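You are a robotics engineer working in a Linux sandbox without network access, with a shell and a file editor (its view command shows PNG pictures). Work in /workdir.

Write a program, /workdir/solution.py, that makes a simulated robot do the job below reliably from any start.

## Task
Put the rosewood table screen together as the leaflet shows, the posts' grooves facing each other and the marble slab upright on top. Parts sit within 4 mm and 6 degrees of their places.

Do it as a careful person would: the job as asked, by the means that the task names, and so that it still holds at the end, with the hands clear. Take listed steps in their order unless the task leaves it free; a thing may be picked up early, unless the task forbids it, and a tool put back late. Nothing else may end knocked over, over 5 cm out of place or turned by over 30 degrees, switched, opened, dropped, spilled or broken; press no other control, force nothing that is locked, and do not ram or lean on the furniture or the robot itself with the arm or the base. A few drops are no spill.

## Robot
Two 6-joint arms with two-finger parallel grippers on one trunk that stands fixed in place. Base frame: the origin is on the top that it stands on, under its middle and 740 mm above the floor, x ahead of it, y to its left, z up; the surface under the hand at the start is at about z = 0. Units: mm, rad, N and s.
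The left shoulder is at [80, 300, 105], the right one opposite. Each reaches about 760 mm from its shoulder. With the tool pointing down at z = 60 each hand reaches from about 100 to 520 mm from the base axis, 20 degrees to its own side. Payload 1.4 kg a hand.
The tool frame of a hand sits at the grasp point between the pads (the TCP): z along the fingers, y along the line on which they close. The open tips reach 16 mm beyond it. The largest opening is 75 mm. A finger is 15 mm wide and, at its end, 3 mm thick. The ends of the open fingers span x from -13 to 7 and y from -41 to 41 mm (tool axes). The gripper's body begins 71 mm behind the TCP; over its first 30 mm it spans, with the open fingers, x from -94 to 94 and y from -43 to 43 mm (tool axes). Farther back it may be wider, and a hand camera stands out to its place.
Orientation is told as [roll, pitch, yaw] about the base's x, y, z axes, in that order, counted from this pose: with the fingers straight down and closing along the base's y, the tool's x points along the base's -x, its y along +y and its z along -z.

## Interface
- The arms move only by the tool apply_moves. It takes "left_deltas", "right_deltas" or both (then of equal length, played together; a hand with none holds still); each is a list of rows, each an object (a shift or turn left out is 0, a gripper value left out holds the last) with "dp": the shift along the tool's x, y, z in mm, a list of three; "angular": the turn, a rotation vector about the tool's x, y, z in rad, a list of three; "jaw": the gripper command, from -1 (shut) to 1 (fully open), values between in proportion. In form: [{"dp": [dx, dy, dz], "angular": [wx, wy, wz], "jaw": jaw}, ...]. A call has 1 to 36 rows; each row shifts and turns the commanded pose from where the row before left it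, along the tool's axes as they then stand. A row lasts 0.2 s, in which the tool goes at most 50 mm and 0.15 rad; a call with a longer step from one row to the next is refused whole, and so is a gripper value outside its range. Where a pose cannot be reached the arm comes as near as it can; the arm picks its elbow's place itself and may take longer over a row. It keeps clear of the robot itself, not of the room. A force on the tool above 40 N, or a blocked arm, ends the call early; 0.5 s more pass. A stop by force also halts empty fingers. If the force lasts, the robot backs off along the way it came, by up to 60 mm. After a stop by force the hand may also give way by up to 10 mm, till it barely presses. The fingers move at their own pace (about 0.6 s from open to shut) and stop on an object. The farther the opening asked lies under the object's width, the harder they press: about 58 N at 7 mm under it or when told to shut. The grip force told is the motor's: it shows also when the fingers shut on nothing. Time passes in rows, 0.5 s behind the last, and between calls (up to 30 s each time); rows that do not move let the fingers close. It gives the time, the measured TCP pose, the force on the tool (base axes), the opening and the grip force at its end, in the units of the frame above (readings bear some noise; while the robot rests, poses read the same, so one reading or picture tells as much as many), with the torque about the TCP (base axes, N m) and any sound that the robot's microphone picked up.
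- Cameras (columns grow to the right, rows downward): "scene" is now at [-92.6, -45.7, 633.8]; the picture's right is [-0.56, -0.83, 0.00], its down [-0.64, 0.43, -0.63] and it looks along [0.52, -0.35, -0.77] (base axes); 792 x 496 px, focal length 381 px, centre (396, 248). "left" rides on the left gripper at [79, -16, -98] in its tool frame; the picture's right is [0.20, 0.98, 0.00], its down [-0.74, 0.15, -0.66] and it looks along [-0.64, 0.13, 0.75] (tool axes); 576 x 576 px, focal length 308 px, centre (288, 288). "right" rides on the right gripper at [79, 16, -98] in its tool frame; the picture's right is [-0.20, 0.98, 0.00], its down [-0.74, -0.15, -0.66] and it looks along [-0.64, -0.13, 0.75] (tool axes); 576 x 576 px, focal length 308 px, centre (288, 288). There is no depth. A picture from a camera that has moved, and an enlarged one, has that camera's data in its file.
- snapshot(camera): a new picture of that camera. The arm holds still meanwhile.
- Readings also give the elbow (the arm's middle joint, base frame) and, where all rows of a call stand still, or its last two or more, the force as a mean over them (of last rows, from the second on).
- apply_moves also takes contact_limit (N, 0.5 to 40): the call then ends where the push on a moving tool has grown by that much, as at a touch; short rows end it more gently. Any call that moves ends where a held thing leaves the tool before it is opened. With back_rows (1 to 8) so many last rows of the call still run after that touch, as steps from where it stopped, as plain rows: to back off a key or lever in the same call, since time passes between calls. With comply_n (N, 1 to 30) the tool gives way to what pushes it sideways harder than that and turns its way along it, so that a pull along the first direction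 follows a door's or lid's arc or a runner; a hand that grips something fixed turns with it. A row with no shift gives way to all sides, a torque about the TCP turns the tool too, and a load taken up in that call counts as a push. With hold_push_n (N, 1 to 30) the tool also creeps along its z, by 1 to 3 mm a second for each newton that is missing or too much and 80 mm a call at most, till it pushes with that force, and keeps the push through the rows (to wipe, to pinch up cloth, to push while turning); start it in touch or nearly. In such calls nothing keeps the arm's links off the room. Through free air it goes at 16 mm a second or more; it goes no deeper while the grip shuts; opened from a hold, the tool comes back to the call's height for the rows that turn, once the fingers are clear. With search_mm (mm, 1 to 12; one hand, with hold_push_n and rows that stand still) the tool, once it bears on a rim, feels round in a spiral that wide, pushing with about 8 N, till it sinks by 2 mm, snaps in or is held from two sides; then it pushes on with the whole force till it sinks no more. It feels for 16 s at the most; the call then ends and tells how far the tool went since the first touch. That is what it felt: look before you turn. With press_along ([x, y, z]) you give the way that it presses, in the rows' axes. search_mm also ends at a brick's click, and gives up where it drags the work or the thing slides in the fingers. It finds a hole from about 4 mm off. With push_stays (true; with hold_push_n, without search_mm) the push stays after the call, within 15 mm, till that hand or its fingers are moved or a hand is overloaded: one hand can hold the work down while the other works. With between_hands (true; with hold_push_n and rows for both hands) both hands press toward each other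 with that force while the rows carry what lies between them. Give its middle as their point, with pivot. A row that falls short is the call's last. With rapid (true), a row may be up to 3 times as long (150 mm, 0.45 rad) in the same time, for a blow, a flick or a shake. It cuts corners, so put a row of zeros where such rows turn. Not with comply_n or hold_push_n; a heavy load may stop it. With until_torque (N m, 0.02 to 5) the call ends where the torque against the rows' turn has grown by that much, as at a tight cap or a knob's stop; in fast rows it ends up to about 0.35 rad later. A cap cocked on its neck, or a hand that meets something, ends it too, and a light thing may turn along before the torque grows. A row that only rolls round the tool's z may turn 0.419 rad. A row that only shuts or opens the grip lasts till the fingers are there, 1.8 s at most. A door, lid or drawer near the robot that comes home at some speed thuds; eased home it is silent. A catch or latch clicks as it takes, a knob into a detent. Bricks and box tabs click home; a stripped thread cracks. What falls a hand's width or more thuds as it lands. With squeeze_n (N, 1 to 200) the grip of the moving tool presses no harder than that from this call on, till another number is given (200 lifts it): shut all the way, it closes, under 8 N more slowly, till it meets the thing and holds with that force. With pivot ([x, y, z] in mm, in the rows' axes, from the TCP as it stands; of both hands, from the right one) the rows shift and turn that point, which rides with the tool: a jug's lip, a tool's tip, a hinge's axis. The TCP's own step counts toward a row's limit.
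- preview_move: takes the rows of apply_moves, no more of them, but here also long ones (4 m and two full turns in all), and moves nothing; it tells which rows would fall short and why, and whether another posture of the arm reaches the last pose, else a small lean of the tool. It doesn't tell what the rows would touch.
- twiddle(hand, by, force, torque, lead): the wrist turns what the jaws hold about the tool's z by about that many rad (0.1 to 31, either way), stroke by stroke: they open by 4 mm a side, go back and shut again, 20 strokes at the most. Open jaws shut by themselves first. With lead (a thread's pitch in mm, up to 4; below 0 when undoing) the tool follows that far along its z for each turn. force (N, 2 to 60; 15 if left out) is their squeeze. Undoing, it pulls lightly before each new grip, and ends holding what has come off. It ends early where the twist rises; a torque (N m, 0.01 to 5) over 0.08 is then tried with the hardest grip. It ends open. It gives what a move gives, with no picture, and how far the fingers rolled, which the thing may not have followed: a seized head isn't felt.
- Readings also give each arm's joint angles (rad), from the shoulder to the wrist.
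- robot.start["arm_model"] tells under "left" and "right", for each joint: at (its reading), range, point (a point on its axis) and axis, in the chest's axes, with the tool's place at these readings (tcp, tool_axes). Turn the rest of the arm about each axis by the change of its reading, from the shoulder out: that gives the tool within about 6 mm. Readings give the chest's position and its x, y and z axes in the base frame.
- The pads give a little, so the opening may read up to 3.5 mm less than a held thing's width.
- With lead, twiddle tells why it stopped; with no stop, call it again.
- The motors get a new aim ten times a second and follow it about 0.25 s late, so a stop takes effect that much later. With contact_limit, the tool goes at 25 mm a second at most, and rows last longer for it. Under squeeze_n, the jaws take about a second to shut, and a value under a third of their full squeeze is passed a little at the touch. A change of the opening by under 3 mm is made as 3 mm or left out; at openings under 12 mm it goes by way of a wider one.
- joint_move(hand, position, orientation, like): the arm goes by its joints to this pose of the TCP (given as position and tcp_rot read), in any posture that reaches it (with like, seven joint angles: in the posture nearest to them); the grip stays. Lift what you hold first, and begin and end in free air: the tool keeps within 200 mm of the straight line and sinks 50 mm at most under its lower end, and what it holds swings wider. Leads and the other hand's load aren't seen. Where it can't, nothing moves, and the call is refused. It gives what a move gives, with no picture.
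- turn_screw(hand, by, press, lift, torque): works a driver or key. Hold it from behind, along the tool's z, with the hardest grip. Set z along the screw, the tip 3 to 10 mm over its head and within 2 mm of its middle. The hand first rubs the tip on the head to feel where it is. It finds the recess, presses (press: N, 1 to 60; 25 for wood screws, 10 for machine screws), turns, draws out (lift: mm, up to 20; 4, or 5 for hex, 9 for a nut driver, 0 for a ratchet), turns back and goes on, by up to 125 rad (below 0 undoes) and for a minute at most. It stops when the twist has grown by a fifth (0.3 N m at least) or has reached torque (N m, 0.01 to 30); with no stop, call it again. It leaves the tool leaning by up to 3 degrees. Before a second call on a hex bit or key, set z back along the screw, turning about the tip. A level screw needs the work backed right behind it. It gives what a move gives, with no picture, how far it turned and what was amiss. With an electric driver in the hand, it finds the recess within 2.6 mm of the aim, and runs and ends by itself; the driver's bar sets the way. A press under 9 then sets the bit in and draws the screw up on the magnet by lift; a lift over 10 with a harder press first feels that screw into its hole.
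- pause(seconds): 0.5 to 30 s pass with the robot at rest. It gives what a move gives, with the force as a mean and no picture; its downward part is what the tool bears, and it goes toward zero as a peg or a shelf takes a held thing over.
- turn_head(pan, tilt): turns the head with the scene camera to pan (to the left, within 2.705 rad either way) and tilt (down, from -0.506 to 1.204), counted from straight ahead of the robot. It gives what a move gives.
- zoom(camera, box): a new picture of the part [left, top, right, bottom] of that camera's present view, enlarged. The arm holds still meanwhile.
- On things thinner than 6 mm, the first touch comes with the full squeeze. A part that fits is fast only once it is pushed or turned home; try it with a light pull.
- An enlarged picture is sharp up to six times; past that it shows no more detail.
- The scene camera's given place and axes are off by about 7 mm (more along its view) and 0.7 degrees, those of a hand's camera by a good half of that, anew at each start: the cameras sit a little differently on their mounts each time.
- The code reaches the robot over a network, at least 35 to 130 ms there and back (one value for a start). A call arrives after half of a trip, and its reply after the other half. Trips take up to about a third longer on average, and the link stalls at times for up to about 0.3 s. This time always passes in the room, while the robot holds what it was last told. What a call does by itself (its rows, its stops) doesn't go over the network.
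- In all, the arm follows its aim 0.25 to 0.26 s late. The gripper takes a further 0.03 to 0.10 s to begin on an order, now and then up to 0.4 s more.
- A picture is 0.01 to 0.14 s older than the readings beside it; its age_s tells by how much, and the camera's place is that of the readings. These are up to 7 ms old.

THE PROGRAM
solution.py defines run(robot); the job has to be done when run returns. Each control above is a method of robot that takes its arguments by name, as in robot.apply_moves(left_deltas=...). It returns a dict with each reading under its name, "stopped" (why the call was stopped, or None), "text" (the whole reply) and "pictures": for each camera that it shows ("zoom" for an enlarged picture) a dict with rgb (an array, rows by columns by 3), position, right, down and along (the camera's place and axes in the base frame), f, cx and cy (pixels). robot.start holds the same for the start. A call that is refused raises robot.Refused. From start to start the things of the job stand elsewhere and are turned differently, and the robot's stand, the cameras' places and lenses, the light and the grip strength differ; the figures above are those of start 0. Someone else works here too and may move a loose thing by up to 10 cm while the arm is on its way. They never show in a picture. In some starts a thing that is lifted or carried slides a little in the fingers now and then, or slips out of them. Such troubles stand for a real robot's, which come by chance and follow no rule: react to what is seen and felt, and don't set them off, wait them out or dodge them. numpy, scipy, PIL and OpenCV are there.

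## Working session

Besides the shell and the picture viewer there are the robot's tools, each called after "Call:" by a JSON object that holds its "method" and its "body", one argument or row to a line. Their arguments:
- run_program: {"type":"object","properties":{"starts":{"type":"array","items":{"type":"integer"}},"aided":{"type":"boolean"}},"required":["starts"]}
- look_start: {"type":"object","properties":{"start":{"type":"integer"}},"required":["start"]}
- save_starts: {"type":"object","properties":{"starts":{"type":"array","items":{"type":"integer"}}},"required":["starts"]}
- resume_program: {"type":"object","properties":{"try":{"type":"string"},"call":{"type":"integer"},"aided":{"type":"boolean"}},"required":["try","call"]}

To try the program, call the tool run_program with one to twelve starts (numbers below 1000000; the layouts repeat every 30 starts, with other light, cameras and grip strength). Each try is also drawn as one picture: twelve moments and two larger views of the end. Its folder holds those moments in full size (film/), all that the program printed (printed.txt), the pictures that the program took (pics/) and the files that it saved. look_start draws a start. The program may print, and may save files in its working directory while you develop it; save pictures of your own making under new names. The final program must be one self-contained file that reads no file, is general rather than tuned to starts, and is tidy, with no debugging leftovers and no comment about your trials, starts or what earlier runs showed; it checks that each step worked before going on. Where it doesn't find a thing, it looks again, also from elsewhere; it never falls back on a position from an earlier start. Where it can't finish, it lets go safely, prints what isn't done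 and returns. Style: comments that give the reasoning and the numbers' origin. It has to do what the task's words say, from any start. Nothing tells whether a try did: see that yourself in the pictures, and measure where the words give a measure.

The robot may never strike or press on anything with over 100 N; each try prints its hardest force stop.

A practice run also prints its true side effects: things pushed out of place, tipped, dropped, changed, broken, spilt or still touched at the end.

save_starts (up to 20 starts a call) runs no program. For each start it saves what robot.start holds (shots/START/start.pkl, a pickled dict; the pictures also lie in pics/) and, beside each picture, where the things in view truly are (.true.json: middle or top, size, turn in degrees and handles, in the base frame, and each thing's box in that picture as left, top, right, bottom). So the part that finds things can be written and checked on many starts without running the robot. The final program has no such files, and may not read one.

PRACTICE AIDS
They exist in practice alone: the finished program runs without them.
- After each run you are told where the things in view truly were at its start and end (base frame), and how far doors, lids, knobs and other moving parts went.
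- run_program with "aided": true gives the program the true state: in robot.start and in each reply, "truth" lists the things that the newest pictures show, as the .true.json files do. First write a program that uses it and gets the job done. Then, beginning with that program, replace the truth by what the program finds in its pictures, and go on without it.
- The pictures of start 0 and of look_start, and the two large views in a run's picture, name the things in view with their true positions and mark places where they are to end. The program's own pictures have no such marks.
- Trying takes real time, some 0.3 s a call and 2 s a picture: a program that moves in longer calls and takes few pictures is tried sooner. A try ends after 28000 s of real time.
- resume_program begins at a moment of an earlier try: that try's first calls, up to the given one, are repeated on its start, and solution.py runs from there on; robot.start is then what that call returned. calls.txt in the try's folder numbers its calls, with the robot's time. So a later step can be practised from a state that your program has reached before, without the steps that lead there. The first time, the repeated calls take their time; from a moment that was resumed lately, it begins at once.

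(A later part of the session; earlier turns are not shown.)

```bash
cd /workdir; cat src/f_grasps.py; sed -n 1,290p src/g_plan.py
```

```text
# ---------------------------------------------------------------------------------------------
# Ways to hold each part
# ---------------------------------------------------------------------------------------------

# `pose` is the tool's in the part's frame.  A grasp that is not `square` serves only to lay a part elsewhere.
Grasp = namedtuple('Grasp', 'pose width opening cost square', defaults=[True])
TIP_HALF = 9.5         # half the width of a fingertip
TIP_CLEAR = 3.3        # left between a fingertip and what the part lies on


def grasp_at(tip, azimuth, tilt, width, cost=0.0, roll=0):
    """Grasp with the middle of the fingertips at this point of the part."""
    # The thin parts stand close together in the holder, so the fingers open less for them.
    opening = width + (12 if width < 10 else 16)
    return Grasp(shift(*tip) @ leaning(azimuth, tilt, roll) @ shift(3.5, 0, -17), width, opening, cost)


def tip_height(floor, tilt):
    return floor + TIP_CLEAR + TIP_HALF * abs(np.sin(tilt * DEG))


def post_grasps():
    grasps = []
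    for azimuth in (0, 90, 180, 270):
        half, width = (9, 20) if azimuth % 180 == 0 else (10, 18)
        # From the side: to raise a post that lies (the hand cannot be quite level over the
        # stand, hence the tilts below 90), or only to lay it down elsewhere.
        # The camera sees only up to 80 mm toward the tenon, and the mortise should be in view.
        sides = [(tilt, z, 0, max((z + 26) * np.sin(tilt * DEG) - 58, 0) / 4)
                 for tilt in (48, 55, 63, 72) for z in (34, 44, 55, 70)]
        sides += [(tilt, z, roll, 1.0 + abs(z - 55) / 25) for tilt in (70, 90, 110) for z in (15, 55, 100)
                  for roll in (0, 180) if (tilt, z, roll) != (70, 55, 0)]
        for tilt, z, roll, cost in sides:
            # Where no table is in the way, the fingers reach right past the post for a firmer hold.
            for past, extra in [(-tip_height(-half, 90 - tilt), 0.5)] + [(12, 0)] * (tilt < 70 and z < 60):
                tip = turn(Z, azimuth * DEG)[:3, :3] @ [past, 0, z]
                grasps.append(grasp_at(tip, azimuth, tilt, width, cost + extra, roll))
        # From above: to turn a post that stands.
        for tilt in (12, 24, 36, 48):
            tip = turn(Z, azimuth * DEG)[:3, :3] @ [tilt / 5, 0, POST_LENGTH - 26]
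            grasps.append(grasp_at(tip, azimuth, tilt, width, 0.5))
    return grasps


def bracket_grasps():
    """The fingers have to stay off the post, which is 1 mm from the straight edge.

    Either their sloping back edge is toward it, with the hand tilted so that this edge is
    upright, or their straight front edge is, with the camera above the post.  Where the holder
    allows neither, the bracket is stood on the table for a new grip.
    """
    table = (    # azimuth, places of the fingertips, tilts, cost
        (0, ((8, 20), (8, 30)), (0, 12, 24, 34, 42, 48, 55), 0.0),
        (0, ((3, 15),), (42, 48, 55), 1.0),
        (0, ((8, 40),), (-10, 0, 6, 12, 18, 24, 34, 42, 48, 55, 65, 75), 1.0),
        (0, ((12, 50),), (-10, 0, 8, 15, 22, 30), 1.5),
        (180, ((4.5, 20), (4.5, 30)), (-30, -20, -10, 0), 0.5),
        (180, ((6, 42),), (-50, -40, -30, -20, -10, 0, 10), 1.0),
        (180, ((8, 50),), (-15, -10, -5, 0, 5, 10), 1.5))
    return [grasp_at((x, 0, z), azimuth, tilt, 8, cost)
            for azimuth, tips, tilts, cost in table for x, z in tips for tilt in tilts]


def bar_grasps(floor, width):
    """Panel and rail; held off the middle, the hand fits lower between the posts."""
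    return [grasp_at((x, 0, tip_height(floor, tilt)), 0, tilt, width, abs(x) / 30)
            for tilt in (-15, 0, 8, 15, 22, 30, 40) for x in (-48, -36, -24, -12, 0)]


def leaning_rail_grasps():
    """A hand that leans outward reaches farther; the pads then hold the rail by two of its edges."""
    return [Grasp(shift(z=12) @ turn(X, lean * DEG) @ shift(z=-8) @ grasp_at((0, 0, tip_height(0, tilt)), 0, tilt, 18).pose,
                  20.0, 34.0, 4.0, False) for tilt in (0, 20, 35) for lean in (-12, 12)]


def slab_grasps():
    """Over its centre of mass, as deep as the palm allows; so high up the hand has to lean."""
    return [grasp_at((x, 0, SLAB_HEIGHT - depth), 0, tilt, 14, (12 - x) / 10) for x, depth, tilt in (
        (12, 26, 34), (12, 26, 42), (12, 25, 50), (12, 22, 58), (-6, 20, 70), (-10, 17, 82))]


def stand_grasps():
    """By the middle of the beam, which is over its centre of mass."""
    return [grasp_at((0, 0, tip_height(5, tilt)), 0, tilt, 17.6, abs(tilt) / 30) for tilt in (-15, 0, 20, 35)]


def from_both_ends(grasps):
    return grasps + [grasp._replace(pose=HALF_TURN @ grasp.pose) for grasp in grasps]


GRASPS = {'post': post_grasps(), 'bracket': bracket_grasps(),
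          'panel': from_both_ends(bar_grasps(HOLDER_TOP - SLOTS['panel'][2, 3], 8)),
          'rail': from_both_ends(bar_grasps(0, 18) + leaning_rail_grasps()),
          'slab': from_both_ends(slab_grasps()),
          'stand': from_both_ends(stand_grasps())}
# With a post in it the stand is dragged by the end of a foot, or by the beam while there is room.
DRAG_GRASPS = GRASPS['stand'] + from_both_ends([grasp_at((x, -42, tip_height(1, tilt)), 90, tilt, 28, 2.0)
                                                for x in (-POST_X, POST_X) for tilt in (44, 52)])


# ---------------------------------------------------------------------------------------------
# Where an arm has room
# ---------------------------------------------------------------------------------------------

TIGHT = 2.5            # least clearance of a hand that creeps, guided by a close look
ROOMY = 18.0           # clearance on the way: a moving arm trails its aim and cuts corners
SLACK_NOW, SLACK_LATER = 0.07, 0.13    # rad to spare in the joints, now and for later steps
WALL = 3000.0
DETOURS = np.array([(0, 0, 40), (0, 0, 90), (0, 0, 150), (60, 0, 40), (-60, 0, 40), (0, 60, 40), (0, -60, 40),
                    (40, 90, 120), (40, -90, 120)])    # shifts of the hand that may lead round an obstacle


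def prisms_of(bodies):
    """Outline from above and height of each solid."""
    solids = [apply(pose, solid) for body, pose in bodies for solid in body.solids]
    return [(cv2.convexHull(solid[:, :2].astype(np.float32))[:, 0], solid[:, 2].max()) for solid in solids]


def bodies_of(scene, without=()):
    return [(shape_of(name), pose) for name, pose in scene.items() if name not in without]


def open_skin(side, grasp):
    return hand_skin(side, grasp.opening)


def laden_skin(side, grasp, name):
    return np.vstack([hand_skin(side, grasp.width), apply(inverse(grasp.pose), shape_of(name).skin)])


class Space:
    """Obstacles as a relief with 1 mm cells.  Nothing here overhangs, so up is always free.

    `terraces` are nested outlines with the height that is to be kept inside them; outside the
    first there is wall.  `arm` is the linkage that is to move among the obstacles.
    """

    def __init__(self, prisms, terraces=(), arm=None):
        self.prisms, self.terraces, self.arm = sorted(prisms, key=lambda prism: prism[1]), terraces, arm
        outlines = np.vstack([outline for outline, _ in terraces or prisms])
        self.origin = outlines.min(0) - 45
        self.size = (outlines.max(0) + 45 - self.origin).astype(int)
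        self.reliefs = {}

    def relief(self, margin):
        """Heights in tenths of a millimetre, grown by the margin."""
        if margin not in self.reliefs:
            heights = np.full(self.size[::-1], 10 * (WALL if self.terraces else -WALL), np.int16)
            for outline, top in self.terraces:
                cv2.fillConvexPoly(heights, (outline - self.origin).astype(np.int32), 10 * (top + margin))
            for outline, top in self.prisms:
                outline = np.round((outline - self.origin) * 8).astype(np.int32)
                cv2.fillConvexPoly(heights, outline, 10 * float(top + margin), shift=3)
                cv2.polylines(heights, [outline], True, 10 * float(top + margin), int(2 * margin), shift=3)
            self.reliefs[margin] = heights
        return self.reliefs[margin]

    def clear(self, points, margin, table=True):
        """Whether all points (along the last axis but one) keep the margin, also from the table."""
        x = np.clip(points[..., 0] + (0.5 - self.origin[0]), 0, self.size[0] - 1).astype(int)
        y = np.clip(points[..., 1] + (0.5 - self.origin[1]), 0, self.size[1] - 1).astype(int)
        heights = self.relief(margin)[y, x] / 10
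        return (points[..., 2] > (np.maximum(heights, margin) if table else heights)).all(-1)

    def tightness(self, side, grasp, hand):
        """Cost of how near the hand, shut or open, comes to anything."""
        skin = apply(hand, np.vstack([hand_skin(side, grasp.width), open_skin(side, grasp)]))
        cost = np.inf
        for margin, then in ((TIGHT, 3.0), (4.0, 1.0), (6.5, 0.0)):
            if skin[:, 2].min() < TIGHT or not self.clear(skin, margin, table=False):
                break
            cost = then
        return cost

    def fits(self, q, skin, margin, table=True, arm_margin=ROOMY):
        """Whether the arm, with these points on its tool, is in reach and clear, for each row of q."""
        # To be held back does no harm, so for a pick in a tight spot it may be risked.
        good = (slack(q) > 0.03) & ~self.arm.guarded(q, min(2 * margin - 7, 10))
        links = self.arm.links(q[good])
        arm = np.concatenate([apply(links[link], LINKS[link].skin[::3]) for link in (2, 3)], 1)
        good[good] = self.clear(apply(links[-1], skin), margin, table) & self.clear(arm, max(margin, arm_margin))
        return good

    def strain(self, hands, rise, least):
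        """Cost of reaching each of these tool poses and of rising from it; infinite if impossible."""
        spare = np.minimum(*(slack(self.arm.joints(shift(z=z) @ hands)) for z in (0, rise)))
        far = np.linalg.norm(hands[..., :2, 3] - self.arm.base[:2, 3], axis=-1)
        # Far out the arm is softer and less exact.  Keeping to one arm saves getting to know the other.
        cost = 20 * np.maximum(0.28 - spare, 0) + np.maximum(far - 420, 0) / 80 + 0.5 * (self.arm.side == 'left')
        return np.where(spare > least, cost, np.inf)

    def reach(self, grasp, poses, rise, least, margin):
        """Cost of holding a part at each of many poses; the check of the clearance is coarse."""
        hands = poses @ grasp.pose
        cost = self.strain(hands, rise, least)
        good = np.isfinite(cost)
        skin = open_skin(self.arm.side, grasp)[::17]
        good[good] = self.fits(self.arm.joints(hands[good]), skin, margin, table=False)
        return np.where(good, cost + grasp.cost, np.inf)

    def way_out(self, hand, skin):
        """Shifts to the corners of a way from a tight spot into free air, or None."""
        way = self.straight_way(hand, skin)
        if way is not None:
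            return way[None]
        if self.fits(self.arm.joints(shift(z=[4]) @ hand), skin, TIGHT - 0.5)[0]:
            for rise in (40 * UP, 64 * UP):
                way = self.straight_way(shift(*rise) @ hand, skin)
                if way is not None:
                    return np.array([rise, rise + way])
        return None

    def straight_way(self, hand, skin):
        """The shift along a short straight way into free air, or None."""
        # The fingers close along a level line, and slide off a part at right angles to it.
        level = apply(turn(Z, np.array([0, 4, 1, 3, 5, 7, 2, 6]) * np.pi / 4), np.cross(hand[None, :3, 1], UP))[:, 0]
        ways = [UP] + [unit(way + rise * UP) for rise in (1.5, 0.5, 0) for way in level]
        found = []
        for way in ways:
            steps = np.arange(1, 45)[:, None] * 4.0 * way
            q = self.arm.joints(shift(*steps.T) @ hand)
            for k in range(1, min([len(steps)] + [end for end, _ in found]), 2):
                if slack(q[k]) < 0.05 or not self.fits(q[k - 1:k + 1], skin, TIGHT - 0.5).all():
                    break
                if self.fits(q[k:k + 1], skin, ROOMY + 2)[0]:
                    found.append((k - 8, steps[k]))    # a later way has to be 30 mm shorter to win
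                    break
        return found[-1][1] if found else None

    def route(self, start, goal, skin, margin):
        """Joint angles of the corners of the shortest free way through some likely postures, or None."""
        ends = np.clip([start, goal], JOINT_LOW + 0.04, JOINT_HIGH - 0.04)    # either may be at a limit
        aside = self.arm.joints(shift(*DETOURS.T)[:, None] @ self.arm.tool(ends)).reshape(-1, 6)
        reared = [q + share * (np.r_[q[0], PARKED[1:4], q[4:]] - q) for q in ends for share in (0.35, 0.7, 1)]
        lifted = [q - [0, shoulder, elbow, 0, 0, 0] for q in ends
                  for shoulder, elbow in ((0.15, 0), (0.3, 0), (0.5, 0), (0.3, -0.1), (0.6, -0.15), (0, 0.2))]
        nodes = np.vstack([aside, reared, lifted, *(np.r_[q[0], PARKED[1:]] for q in ends)])
        nodes = np.vstack([ends, nodes[self.fits(nodes, skin, margin) & (slack(nodes) > 0.05)]])
        lengths = np.linalg.norm((nodes[:, None] - nodes) * [1, 1, 1, 0.6, 0.5, 0.3], axis=2) + 0.1

        @functools.cache
        def free(i, j):
            way = self.arm.between(nodes[i], nodes[j], 12)
            return all(self.fits(way[k::4], skin, margin, arm_margin=margin).all() for k in (2, 0, 1, 3))

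        # Checking a leg is slow, so only those of the shortest way are checked, and struck out.
        while (onward := dijkstra(lengths, indices=1, return_predecessors=True)[1])[0] >= 0:
            path = [0]
            while path[-1] != 1:
                path.append(onward[path[-1]])
            blocked = next((leg for leg in zip(path, path[1:]) if not free(*leg)), None)
            if blocked is None:
                return [*nodes[path[1:-1]], goal]
            lengths[blocked] = lengths[blocked[::-1]] = np.inf
        return None


def grown(points, margin):
    """Outline from above of the points, with a margin round it."""
    ring = margin * np.array([[np.cos(a), np.sin(a)] for a in np.arange(16) * np.pi / 8])
    return cv2.convexHull((points[:, None, :2] + ring).reshape(-1, 2).astype(np.float32))[:, 0]


def inside(outline, points):
    normals = (np.roll(outline, -1, 0) - outline)[:, ::-1] * [-1, 1]
    return (points[..., :2] @ normals.T >= (outline * normals).sum(1)).all(-1)


class Room:
    """What is not part of the job: the robot's fixed parts, the resting arm, other kits and walls."""

    def __init__(self, belief, parked, first_reach):
        self.belief, self.parked, self.first_reach = belief, parked, first_reach
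        self.known = np.zeros((0, 3))
        self.limits = self.top = self.terraces = None

    def widen(self, scene):
        """Table and room are convex, so all is safe that lies between things known to be safe."""
        middle = np.mean([pose[:3, 3] for name, pose in scene.items() if kind_of(name) != 'leaflet'], 0)
        for name, pose in scene.items():
            if kind_of(name) != 'leaflet':
                self.known = np.vstack([self.known, apply(pose, shape_of(name).corners)])
            elif abs(inverse(pose)[0] @ [*middle, 1]) < 340:    # not the leaflet of the next kit
                self.known = np.vstack([self.known, apply(pose, box((-210, 210), [0], [0]))])
        # The robot stands on the table, too.  The things lie well inside the table's rim.
        feet = np.clip(self.known, [30, -300, 0], [30, 300, 0])
        points = np.vstack([self.known, feet])
        self.top = grown(points, 45)
        # A robot is set up where it can turn about: its elbows stand out by 190 mm.
        turrets = np.array([arm.base[:3, 3] for arm in NOMINAL.values()])
        self.limits = grown(np.vstack([grown(points, 170), grown(self.first_reach, 30), grown(turrets, 215)]), 0)
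        # Beyond this kit's place stands another: small blocks nearby, a column farther off.
        self.terraces = [(self.limits, 150.0), (grown(points, 170), 40.0), (self.top, -WALL)]

    def spots(self, step):
        """A grid of poses on the table, within good reach of an arm."""
        places = np.mgrid[100:560:step, -640:640:step].reshape(2, -1).T
        away = np.min([np.linalg.norm(places - arm.base[:2, 3], axis=1) for arm in NOMINAL.values()], 0)
        places = places[inside(self.top, places) & (away < 440)]
        return (shift(*places.T)[:, None] @ turn(Z, np.arange(0, 360, 15) * DEG)).reshape(-1, 4, 4)

    def space(self, side, bodies):
        """The space for this arm, or for a thing on the table (side None)."""
        resting = [piece for other in SIDES if side not in (None, other)
                   for piece in self.belief.linkage(other).bodies(self.parked[other], WIDEST)]
        return Space(prisms_of(bodies + resting + self.belief.fixed_bodies()), self.terraces,
                     side and self.belief.linkage(side))


# ---------------------------------------------------------------------------------------------
# Planning.  Costs are on one scale, on which an extra pick and place is ten.
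# ---------------------------------------------------------------------------------------------

HOVER = 8.0            # height over the mouth of a seat at which a part is lined up
LIFT_OUT = SLOT_DEPTH + HOVER
EXTRA_MOVE = 10.0
# Degrees by which the hand may lean sideways, as the pads will square the part up: away from the
# slab, which stands right beside the panel, or toward a part at the limit of its reach.
LEANS = {'panel': (0, 5, -5, 7, -7, 9, -9)}
OUT_OF_REACH = 35.0    # a seat for which the stand will have to be dragged, with its parts in it

# One pick and place.  `hand` is the tool's pose at the pick and `goal` the part's at the end, both
# in the base frame; the part is let go `drop` above the goal, which lies in `seat`, if in any.
# `ways` lead into free air: from the pick, from the lifted part, from the entry and from the goal.
Move = namedtuple('Move', 'name side grasp hand goal seat drop ways', defaults=[None])
NO_MOVE = (np.inf, None)


def entry_of(name, pose, seated):
    """Where a part waits before it goes down to this pose; a bracket also keeps off its post."""
    kind = kind_of(name)
    if not seated:
        return shift(z=LIFT_OUT) @ pose
    return shift(z=TRAVEL[kind] + HOVER) @ pose @ shift(x=-4.0 * (kind == 'bracket'))


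def frame_of(seats):
    """The stand with parts in these seats, in its own frame."""
    return Space(prisms_of(bodies_of({'stand': np.eye(4), **{seat: SEATS[seat] for seat in seats}})))


def free_ways(*ends):
    """The ways into free air from these (space, pose of the hand, skin); None if one is blocked."""
    ways = []
    for space, hand, skin in ends:
        ways.append(space.way_out(hand, skin))
        if ways[-1] is None:
            return None
    return ways


def cheapest(options):
    """Tuples that begin with a cost: the finite ones, cheapest first."""
    return sorted((option for option in options if np.isfinite(option[0])), key=lambda option: option[0])


class Planner:
    """Finds the next move for one state of the work.

    `scene` has the poses of all things; `standing` tells which part stands in which seat, and
    `filled` which of these seats are done (a post may stand in its mortise but face wrongly).
    A way to hold a thing is a `key`, (side, number of the grasp); `failed` lists the
    (name, side, grasp) that have led to trouble.
    """

    def __init__(self, room, scene, standing, filled, failed):
        self.room, self.scene, self.standing, self.filled, self.failed = room, scene, standing, filled, failed
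        self.assembly = frozenset(['stand', *standing.values()])
        self.low = frozenset(name for name in scene if kind_of(name) in ('post', 'rail')) - self.assembly
        self.spaces, self.known_picks, self.known_ways = {}, {}, {}
        self.to_fill = sorted((seat for seat in SEATS if seat not in filled), key=lambda seat: seat not in standing)
        # The leaflet's order is kept, but the seats of one kind may be filled in any order.
        self.next_seats = [seat for seat in self.to_fill if kind_of(seat) == kind_of(self.to_fill[0])]
        if self.to_fill[0] in standing:
            del self.next_seats[1:]

    def moved(self, name, goal):
        """The planner for the same state with one thing elsewhere."""
        change, family = goal @ inverse(self.scene[name]), self.assembly if name == 'stand' else [name]
        scene = {other: change @ pose if other in family else pose for other, pose in self.scene.items()}
        return Planner(self.room, scene, self.standing, self.filled, self.failed)

    def space(self, side, without=frozenset()):
        if (side, without) not in self.spaces:
            self.spaces[side, without] = self.room.space(side, bodies_of(self.scene, without))
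        return self.spaces[side, without]

    def parts_for(self, seat):
        if seat in self.standing:
            return [self.standing[seat]]
```

```bash
cd /workdir; sed -n 290,560p src/g_plan.py
```

```text
            return [self.standing[seat]]
        return [name for name in self.scene if kind_of(name) == kind_of(seat) and name not in self.assembly]

    def gone_by(self, seat):
        """The things that will have left their present places by this seat's turn."""
        return frozenset(name for name in self.scene if kind_of(name) in ORDER[:ORDER.index(kind_of(seat))])

    def picks(self, name, gone=frozenset()):
        """{key: (cost, tool pose)} for taking a thing from where it is."""
        if (name, gone) in self.known_picks:
            return self.known_picks[name, gone]
        found = self.known_picks[name, gone] = {}
        leans = np.array(LEANS.get(kind_of(name), [0]) if name not in self.assembly else [0])
        for side, (number, grasp) in itertools.product(SIDES, enumerate(GRASPS[kind_of(name)])):
            space, key = self.space(side, gone | {name}), (side, number)
            hand = self.scene[name] @ grasp.pose
            pads = shift(*(hand @ shift(z=10))[:3, 3]) @ turn(Z, np.arctan2(hand[1, 1], hand[0, 1]) - np.pi / 2)
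            raised = shift(z=(grasp.opening / 2 + 4) * np.abs(leans) * DEG)    # the lower finger keeps its height
            hands = raised @ pads @ turn(X, leans * DEG) @ inverse(pads) @ hand
            costs = space.strain(hands, LIFT_OUT + 12, SLACK_NOW) + np.abs(leans) / 2
            costs += sum(6 * np.exp(-np.dot(gap(grasp.pose, tried[2].pose), [1 / 30, 1 / (20 * DEG)]))
                         for tried in self.failed if tried[:2] == (name, side))
            for cost, hand in cheapest(zip(costs, hands)):
                if cost < found.get(key, NO_MOVE)[0]:
                    cost += space.tightness(side, grasp, hand)
                    if cost < found.get(key, NO_MOVE)[0]:
                        found[key] = cost, hand
        return found

    def rest_of(self, name):
        """How a thing can be set down on the table for a new grip; None if it cannot."""
        kind, pose = kind_of(name), self.scene[name]
        if kind not in RESTS or name in self.standing.values():
            return None
        # A post stays on the side it lies on: the fingers cannot get under it to roll it.
        return shift(*-(pose @ [*shape_of(name).centre, 1])[:2]) @ pose if kind == 'post' else RESTS[kind][0]

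    def table_keys(self, name):
        """The ways to hold a thing that keep the hand off the table when it rests there."""
        rest = self.rest_of(name)
        return [(side, number) for side in SIDES for number, grasp in enumerate(GRASPS[kind_of(name)])
                if rest is not None and apply(rest @ grasp.pose, open_skin(side, grasp))[:, 2].min() > TIGHT]

    def beginnings(self, name, gone):
        """{key: rough cost} of getting a thing into the hand, at once or with a new grip."""
        costs = {key: cost for key, (cost, _) in self.picks(name, gone).items()}
        extra = EXTRA_MOVE * (2.0 if kind_of(name) == 'bracket' else 1.2)    # a standing bracket may topple
        return {**{key: extra + min(costs.values(), default=np.inf) for key in self.table_keys(name)}, **costs}

    def holds(self, seat, pose, present, stands, keys, least):
        """{key: (cost for each pose of the stand, drop)} for holding a part at a pose on the stand."""
        kind, frame, found = kind_of(seat), frame_of(present), {}
        for side, number in keys:
            grasp, space = GRASPS[kind][number], self.space(side, self.assembly | self.gone_by(seat) | self.low)
            # Between the posts the hand cannot always follow a panel or rail right down.
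            for drop in range(0, 37 if kind in ('panel', 'rail') else 1, 4) if grasp.square else ():
                end = shift(z=drop) @ pose
                tight = frame.tightness(side, grasp, end @ grasp.pose)
                if np.isfinite(tight):
                    cost = space.reach(grasp, stands @ end, TRAVEL[kind] + HOVER + 14 - drop, least, 100 * least)
                    found[side, number] = cost + tight + drop / 6, drop
                    break
        return found

    def endings(self, seat, present, stands, keys, least):
        """Options (cost for each pose of the stand, key, pose on the stand, drop) for a seat."""
        kind = kind_of(seat)
        poses = [(SEATS[seat] @ symmetry, 0.0) for symmetry in SYMMETRIES[kind]]
        if kind == 'post' and seat not in self.standing:
            # A hand that has raised a post is on its groove's side, where the other post may be.
            # The tenon is square, so the post can be set in facing away and turned afterwards.
            tops = [(side, n) for side in SIDES for n, grasp in enumerate(GRASPS[kind]) if grasp.pose[2, 3] > 105]
            right = self.holds(seat, SEATS[seat], present, stands, tops, least)
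            for wrong in SEATS[seat] @ turn(Z, np.array([90, -90, 180]) * DEG):
                twists = [cost + right[key][0] for key, (cost, _) in
                          self.holds(seat, wrong, present, stands, right, least).items()]
                if twists:
                    poses.append((wrong, EXTRA_MOVE + np.min(twists, 0)))
        return [(cost + extra, key, pose, drop) for pose, extra in poses
                for key, (cost, drop) in self.holds(seat, pose, present, stands, keys, least).items()]

    def ways_out(self, name, key):
        """The ways into free air from a pick, for the open hand and the laden one; None if blocked."""
        if (name, key) not in self.known_ways:
            side, grasp, hand = key[0], GRASPS[kind_of(name)][key[1]], self.picks(name)[key][1]
            lifted = entry_of(name, hand @ inverse(grasp.pose), name in self.standing.values()) @ grasp.pose
            self.known_ways[name, key] = free_ways(
                (self.space(side), hand, open_skin(side, grasp)),
                (self.space(side, frozenset([name])), lifted, laden_skin(side, grasp, name)))
        return self.known_ways[name, key]

    def takeable(self, name, options, count):
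        """The first few options (cost, key, ...) whose picks have a way out."""
        return itertools.islice((option for option in options if self.ways_out(name, option[1])), count)

    def first_passable(self, name, options, seat, helps=bool):
        """(cost, move) for the cheapest of the options (cost, key, goal, drop) that has free ways."""
        for cost, key, goal, drop in self.takeable(name, cheapest(options), 16):
            side, grasp, hand = key[0], GRASPS[kind_of(name)][key[1]], self.picks(name)[key][1]
            during, laden = self.space(side, frozenset([name])), laden_skin(side, grasp, name)
            after = self.room.space(side, bodies_of({**self.scene, name: goal}))
            entry = entry_of(name, goal, bool(seat)) @ grasp.pose
            ways_in = free_ways((during, entry, laden),
                                (after, shift(z=drop) @ goal @ grasp.pose, open_skin(side, grasp)))
            if ways_in:
                move = Move(name, side, grasp, hand, goal, seat, drop, self.ways_out(name, key) + ways_in)
                lifted = entry_of(name, hand @ inverse(grasp.pose), name in self.standing.values()) @ grasp.pose
                start, end = (during.arm.joints(shift(*way[-1]) @ at) for way, at in zip(move.ways[1:3], (lifted, entry)))
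                if during.route(start, end, laden[::5], 12.0) and helps(move):
                    return cost, move
        return NO_MOVE

    def is_free(self, name, poses, margin, without=frozenset()):
        """Whether the table is free for a thing at each of these poses."""
        skin = apply(poses, shape_of(name).skin[::5])
        return (self.space(None, without | {name}).clear(skin, margin, table=False)
                & inside(self.room.top, skin[:, ::5]).all(1))

    def at_table(self, name, key, poses):
        space = self.space(key[0], frozenset([name]))
        return space.reach(GRASPS[kind_of(name)][key[1]], poses, LIFT_OUT + 12, SLACK_LATER, 14.0)

    def lay(self, name, poses, then, helps=bool):
        """(cost, move) that sets a thing down at one of the poses; `then` is what follows on each."""
        poses, then, options = poses[np.isfinite(then)], then[np.isfinite(then)], []
        keys = set(self.table_keys(name))
        picks = [(cost, key) for key, (cost, _) in self.picks(name).items() if key in keys]
        # Beside the best spot another good one is offered, as a spot may turn out to be walled in.
        random = np.random.default_rng(len(self.failed))
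        for cost, key in picks if len(poses) else ():
            costs = cost + self.at_table(name, key, poses) + then
            other = (costs + random.uniform(0, 4, len(poses))).argmin()
            options += [(costs[k], key, poses[k], 0) for k in {costs.argmin(), other}]
        return self.first_passable(name, options, None, helps)

    def relay(self, name, worth, future, helps=bool):
        """(cost, move) that sets a thing down where it can be taken with a better grip.

        `worth` tells for each key what the rest costs; `future` is the planner for that time.
        """
        wanted = cheapest((worth.get(key, np.inf), key) for key in self.table_keys(name))[:12]
        if not wanted:
            return NO_MOVE
        poses = self.room.spots(30) @ self.rest_of(name)
        poses = poses[self.is_free(name, poses, 25.0) & future.is_free(name, poses, 25.0)]
        then = np.min([cost + future.at_table(name, key, poses) for cost, key in wanted], 0)
        far = np.linalg.norm(poses[:, :3, 3] - self.scene[name][:3, 3], axis=1)
        return self.lay(name, poses, EXTRA_MOVE + then + far / 150, helps)

    def options_for(self, seat, present):
        """Options (cost, key, goal, drop) for a seat with the stand where it is, and the best for each key."""
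        stand, names = self.scene['stand'], self.parts_for(seat)
        keys = {key for name in names for key in [*self.picks(name), *self.table_keys(name)]}
        options = cheapest((cost[0], key, stand @ pose, drop) for cost, key, pose, drop in
                           self.endings(seat, present, stand[None], sorted(keys), SLACK_NOW))
        return options, {key: cost for cost, key, _, _ in reversed(options)}

    def set_in(self, name, seat, options):
        """(cost, move) that takes a part straight to a seat by one of these options."""
        picks = self.picks(name)
        return self.first_passable(name, [(picks[key][0] + cost, key, *more)
                                          for cost, key, *more in options if key in picks], seat)

    def part_move(self):
        """The best move that brings a next part toward its seat with the stand where it is, or None."""
        tasks, seats = [], self.next_seats
        if not self.standing:
            # The bare stand is the same after half a turn; the order of its two seats matters.
            seats = [seats[self.outlook(self.scene['stand'] @ BOTH_WAYS, SLACK_NOW + 0.02).argmin()]]
        for seat in seats:
            options, worth = self.options_for(seat, [other for other in self.standing if other != seat])
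            tasks += [(options[0][0], name, seat, options, worth) for name in self.parts_for(seat) if options]
        best = NO_MOVE
        for least, name, seat, options, _ in cheapest(tasks):
            if least < best[0]:
                best = min(best, self.set_in(name, seat, options), key=lambda found: found[0])
        for least, name, seat, options, worth in cheapest(tasks):
            if least + 1.5 * EXTRA_MOVE < best[0]:
                cost, move = self.relay(name, worth, self,
                                        lambda move: self.moved(name, move.goal).set_in(name, seat, options)[1])
                if cost + 0.5 * EXTRA_MOVE < best[0]:
                    return move
        return best[1]

    def outlook(self, stands, least):
        """Cost of the rest of the job for each pose of the stand."""
        total, can_go_on, present = 0, False, list(self.filled)
        for seat in self.to_fill:
            starts = [self.beginnings(name, self.gone_by(seat)) for name in self.parts_for(seat)]
            options = self.endings(seat, present, stands, sorted({key for start in starts for key in start}), least)
            # Any of the loose parts may be the one that is left for this seat.
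            cost = np.mean([np.min([np.full(len(stands), OUT_OF_REACH)] + [start[key] + cost for cost, key, _, _ in options
                                                                          if key in start], 0) for start in starts], 0)
            total, present = total + cost, present + [seat]
            can_go_on |= (cost < OUT_OF_REACH) & (seat in self.next_seats[:4 if self.standing else 1])
        return np.where(can_go_on, total, np.inf)

    def better_places(self, go_on_here):
        """Poses for the stand that are worth the move, their costs, and the things that lie there."""
        here, stands = self.scene['stand'], self.room.spots(20)
        stands = stands[self.is_free('stand', stands, 14.0, self.assembly | self.low)]
        skin = apply(stands, SHAPES['stand'].skin[::5])
        blocks = {name: ~Space(prisms_of([(shape_of(name), self.scene[name])])).clear(skin, 14.0, table=False)
                  for name in self.low}
        offsets = inverse(here) @ stands
        effort = np.linalg.norm(offsets[:, :2, 3], axis=1) / 100 + np.abs(np.arctan2(offsets[:, 1, 0], offsets[:, 0, 0]))
        costs = self.outlook(stands, SLACK_LATER) + EXTRA_MOVE * (1 + sum(blocks.values()))
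        costs += effort * (4.0 if self.standing else 0.2)
        worthwhile = costs < (self.outlook(here @ BOTH_WAYS, SLACK_NOW + 0.02).min() if go_on_here else np.inf)
        order = np.argsort(costs)[:worthwhile.sum()]
        return stands[order], costs[order], [[name for name in blocks if blocks[name][k]] for k in order]

    def lift_stand(self, goal):
        """The first move that carries the bare stand to the goal, or None."""
        goals = goal @ BOTH_WAYS
        worth = {key: self.at_table('stand', key, goals).min() for key in self.table_keys('stand')}
        return self.lay('stand', goals, np.zeros(2))[1] or self.relay(
            'stand', worth, self, lambda move: self.moved('stand', move.goal).lay('stand', goals, np.zeros(2))[1])[1]

    def drag_stand(self, goal):
        """The first of at most three moves that drag the stand with its parts to the goal, or None."""
        start, frame = self.scene['stand'], Space(prisms_of(bodies_of({seat: SEATS[seat] for seat in self.standing})))
        way = np.concatenate([start[None], straight(start, goal, 10, 0.05)])
        if not self.is_free('stand', way[2:], 4.0, self.assembly).all():
            return None
        legs = [(self.space(side, self.assembly).reach(grasp, way, 20.0, SLACK_NOW + 0.03, 8.0)
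                 + frame.tightness(side, grasp, grasp.pose), side, grasp) for side in SIDES for grasp in DRAG_GRASPS]
        at, first = 0, None
        for _ in range(3):
            ends = [at + np.isinf(np.append(costs[at:], np.inf)).argmax() - 1 for costs, _, _ in legs]
            best = max(range(len(legs)), key=lambda k: (ends[k], -legs[k][0][at:ends[k] + 1].max(initial=0)))
            if ends[best] <= at:
                return None
            at, (_, side, grasp) = ends[best], legs[best]
            first = first or Move('stand', side, grasp, start @ grasp.pose, way[at], None, 0)
            if at == len(way) - 1:
                ways = free_ways(*((state.space(first.side), state.scene['stand'] @ first.grasp.pose, open_skin(*first[1:3]))
                                   for state in (self, self.moved('stand', first.goal))))
                return ways and first._replace(ways=[ways[0], None, None, ways[1]])
        return None

    def next_move(self, may_move_stand):
        """The best move now, or None.  Once it bears a part the stand is moved only if it has to be."""
        move = self.part_move()
        if move and (self.standing or not may_move_stand):
            return move
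        tried = []
        for goal, _, in_the_way in zip(*self.better_places(bool(move))):
            if len(tried) > 25:
                break
            if any(far < 25 and angle < 0.2 for far, angle in (gap(goal, other) for other in tried)):
                continue
            tried.append(goal)
            future = self.moved('stand', goal)
            if in_the_way:
                seat = next(seat for seat in self.to_fill if kind_of(seat) == kind_of(in_the_way[0]))
                first = self.relay(in_the_way[0], future.options_for(seat, list(self.filled))[1], future)[1]
            else:
                first = self.drag_stand(goal) if self.standing else self.lift_stand(goal)
            if first and (in_the_way or future.part_move()):
                return first
        return move
```

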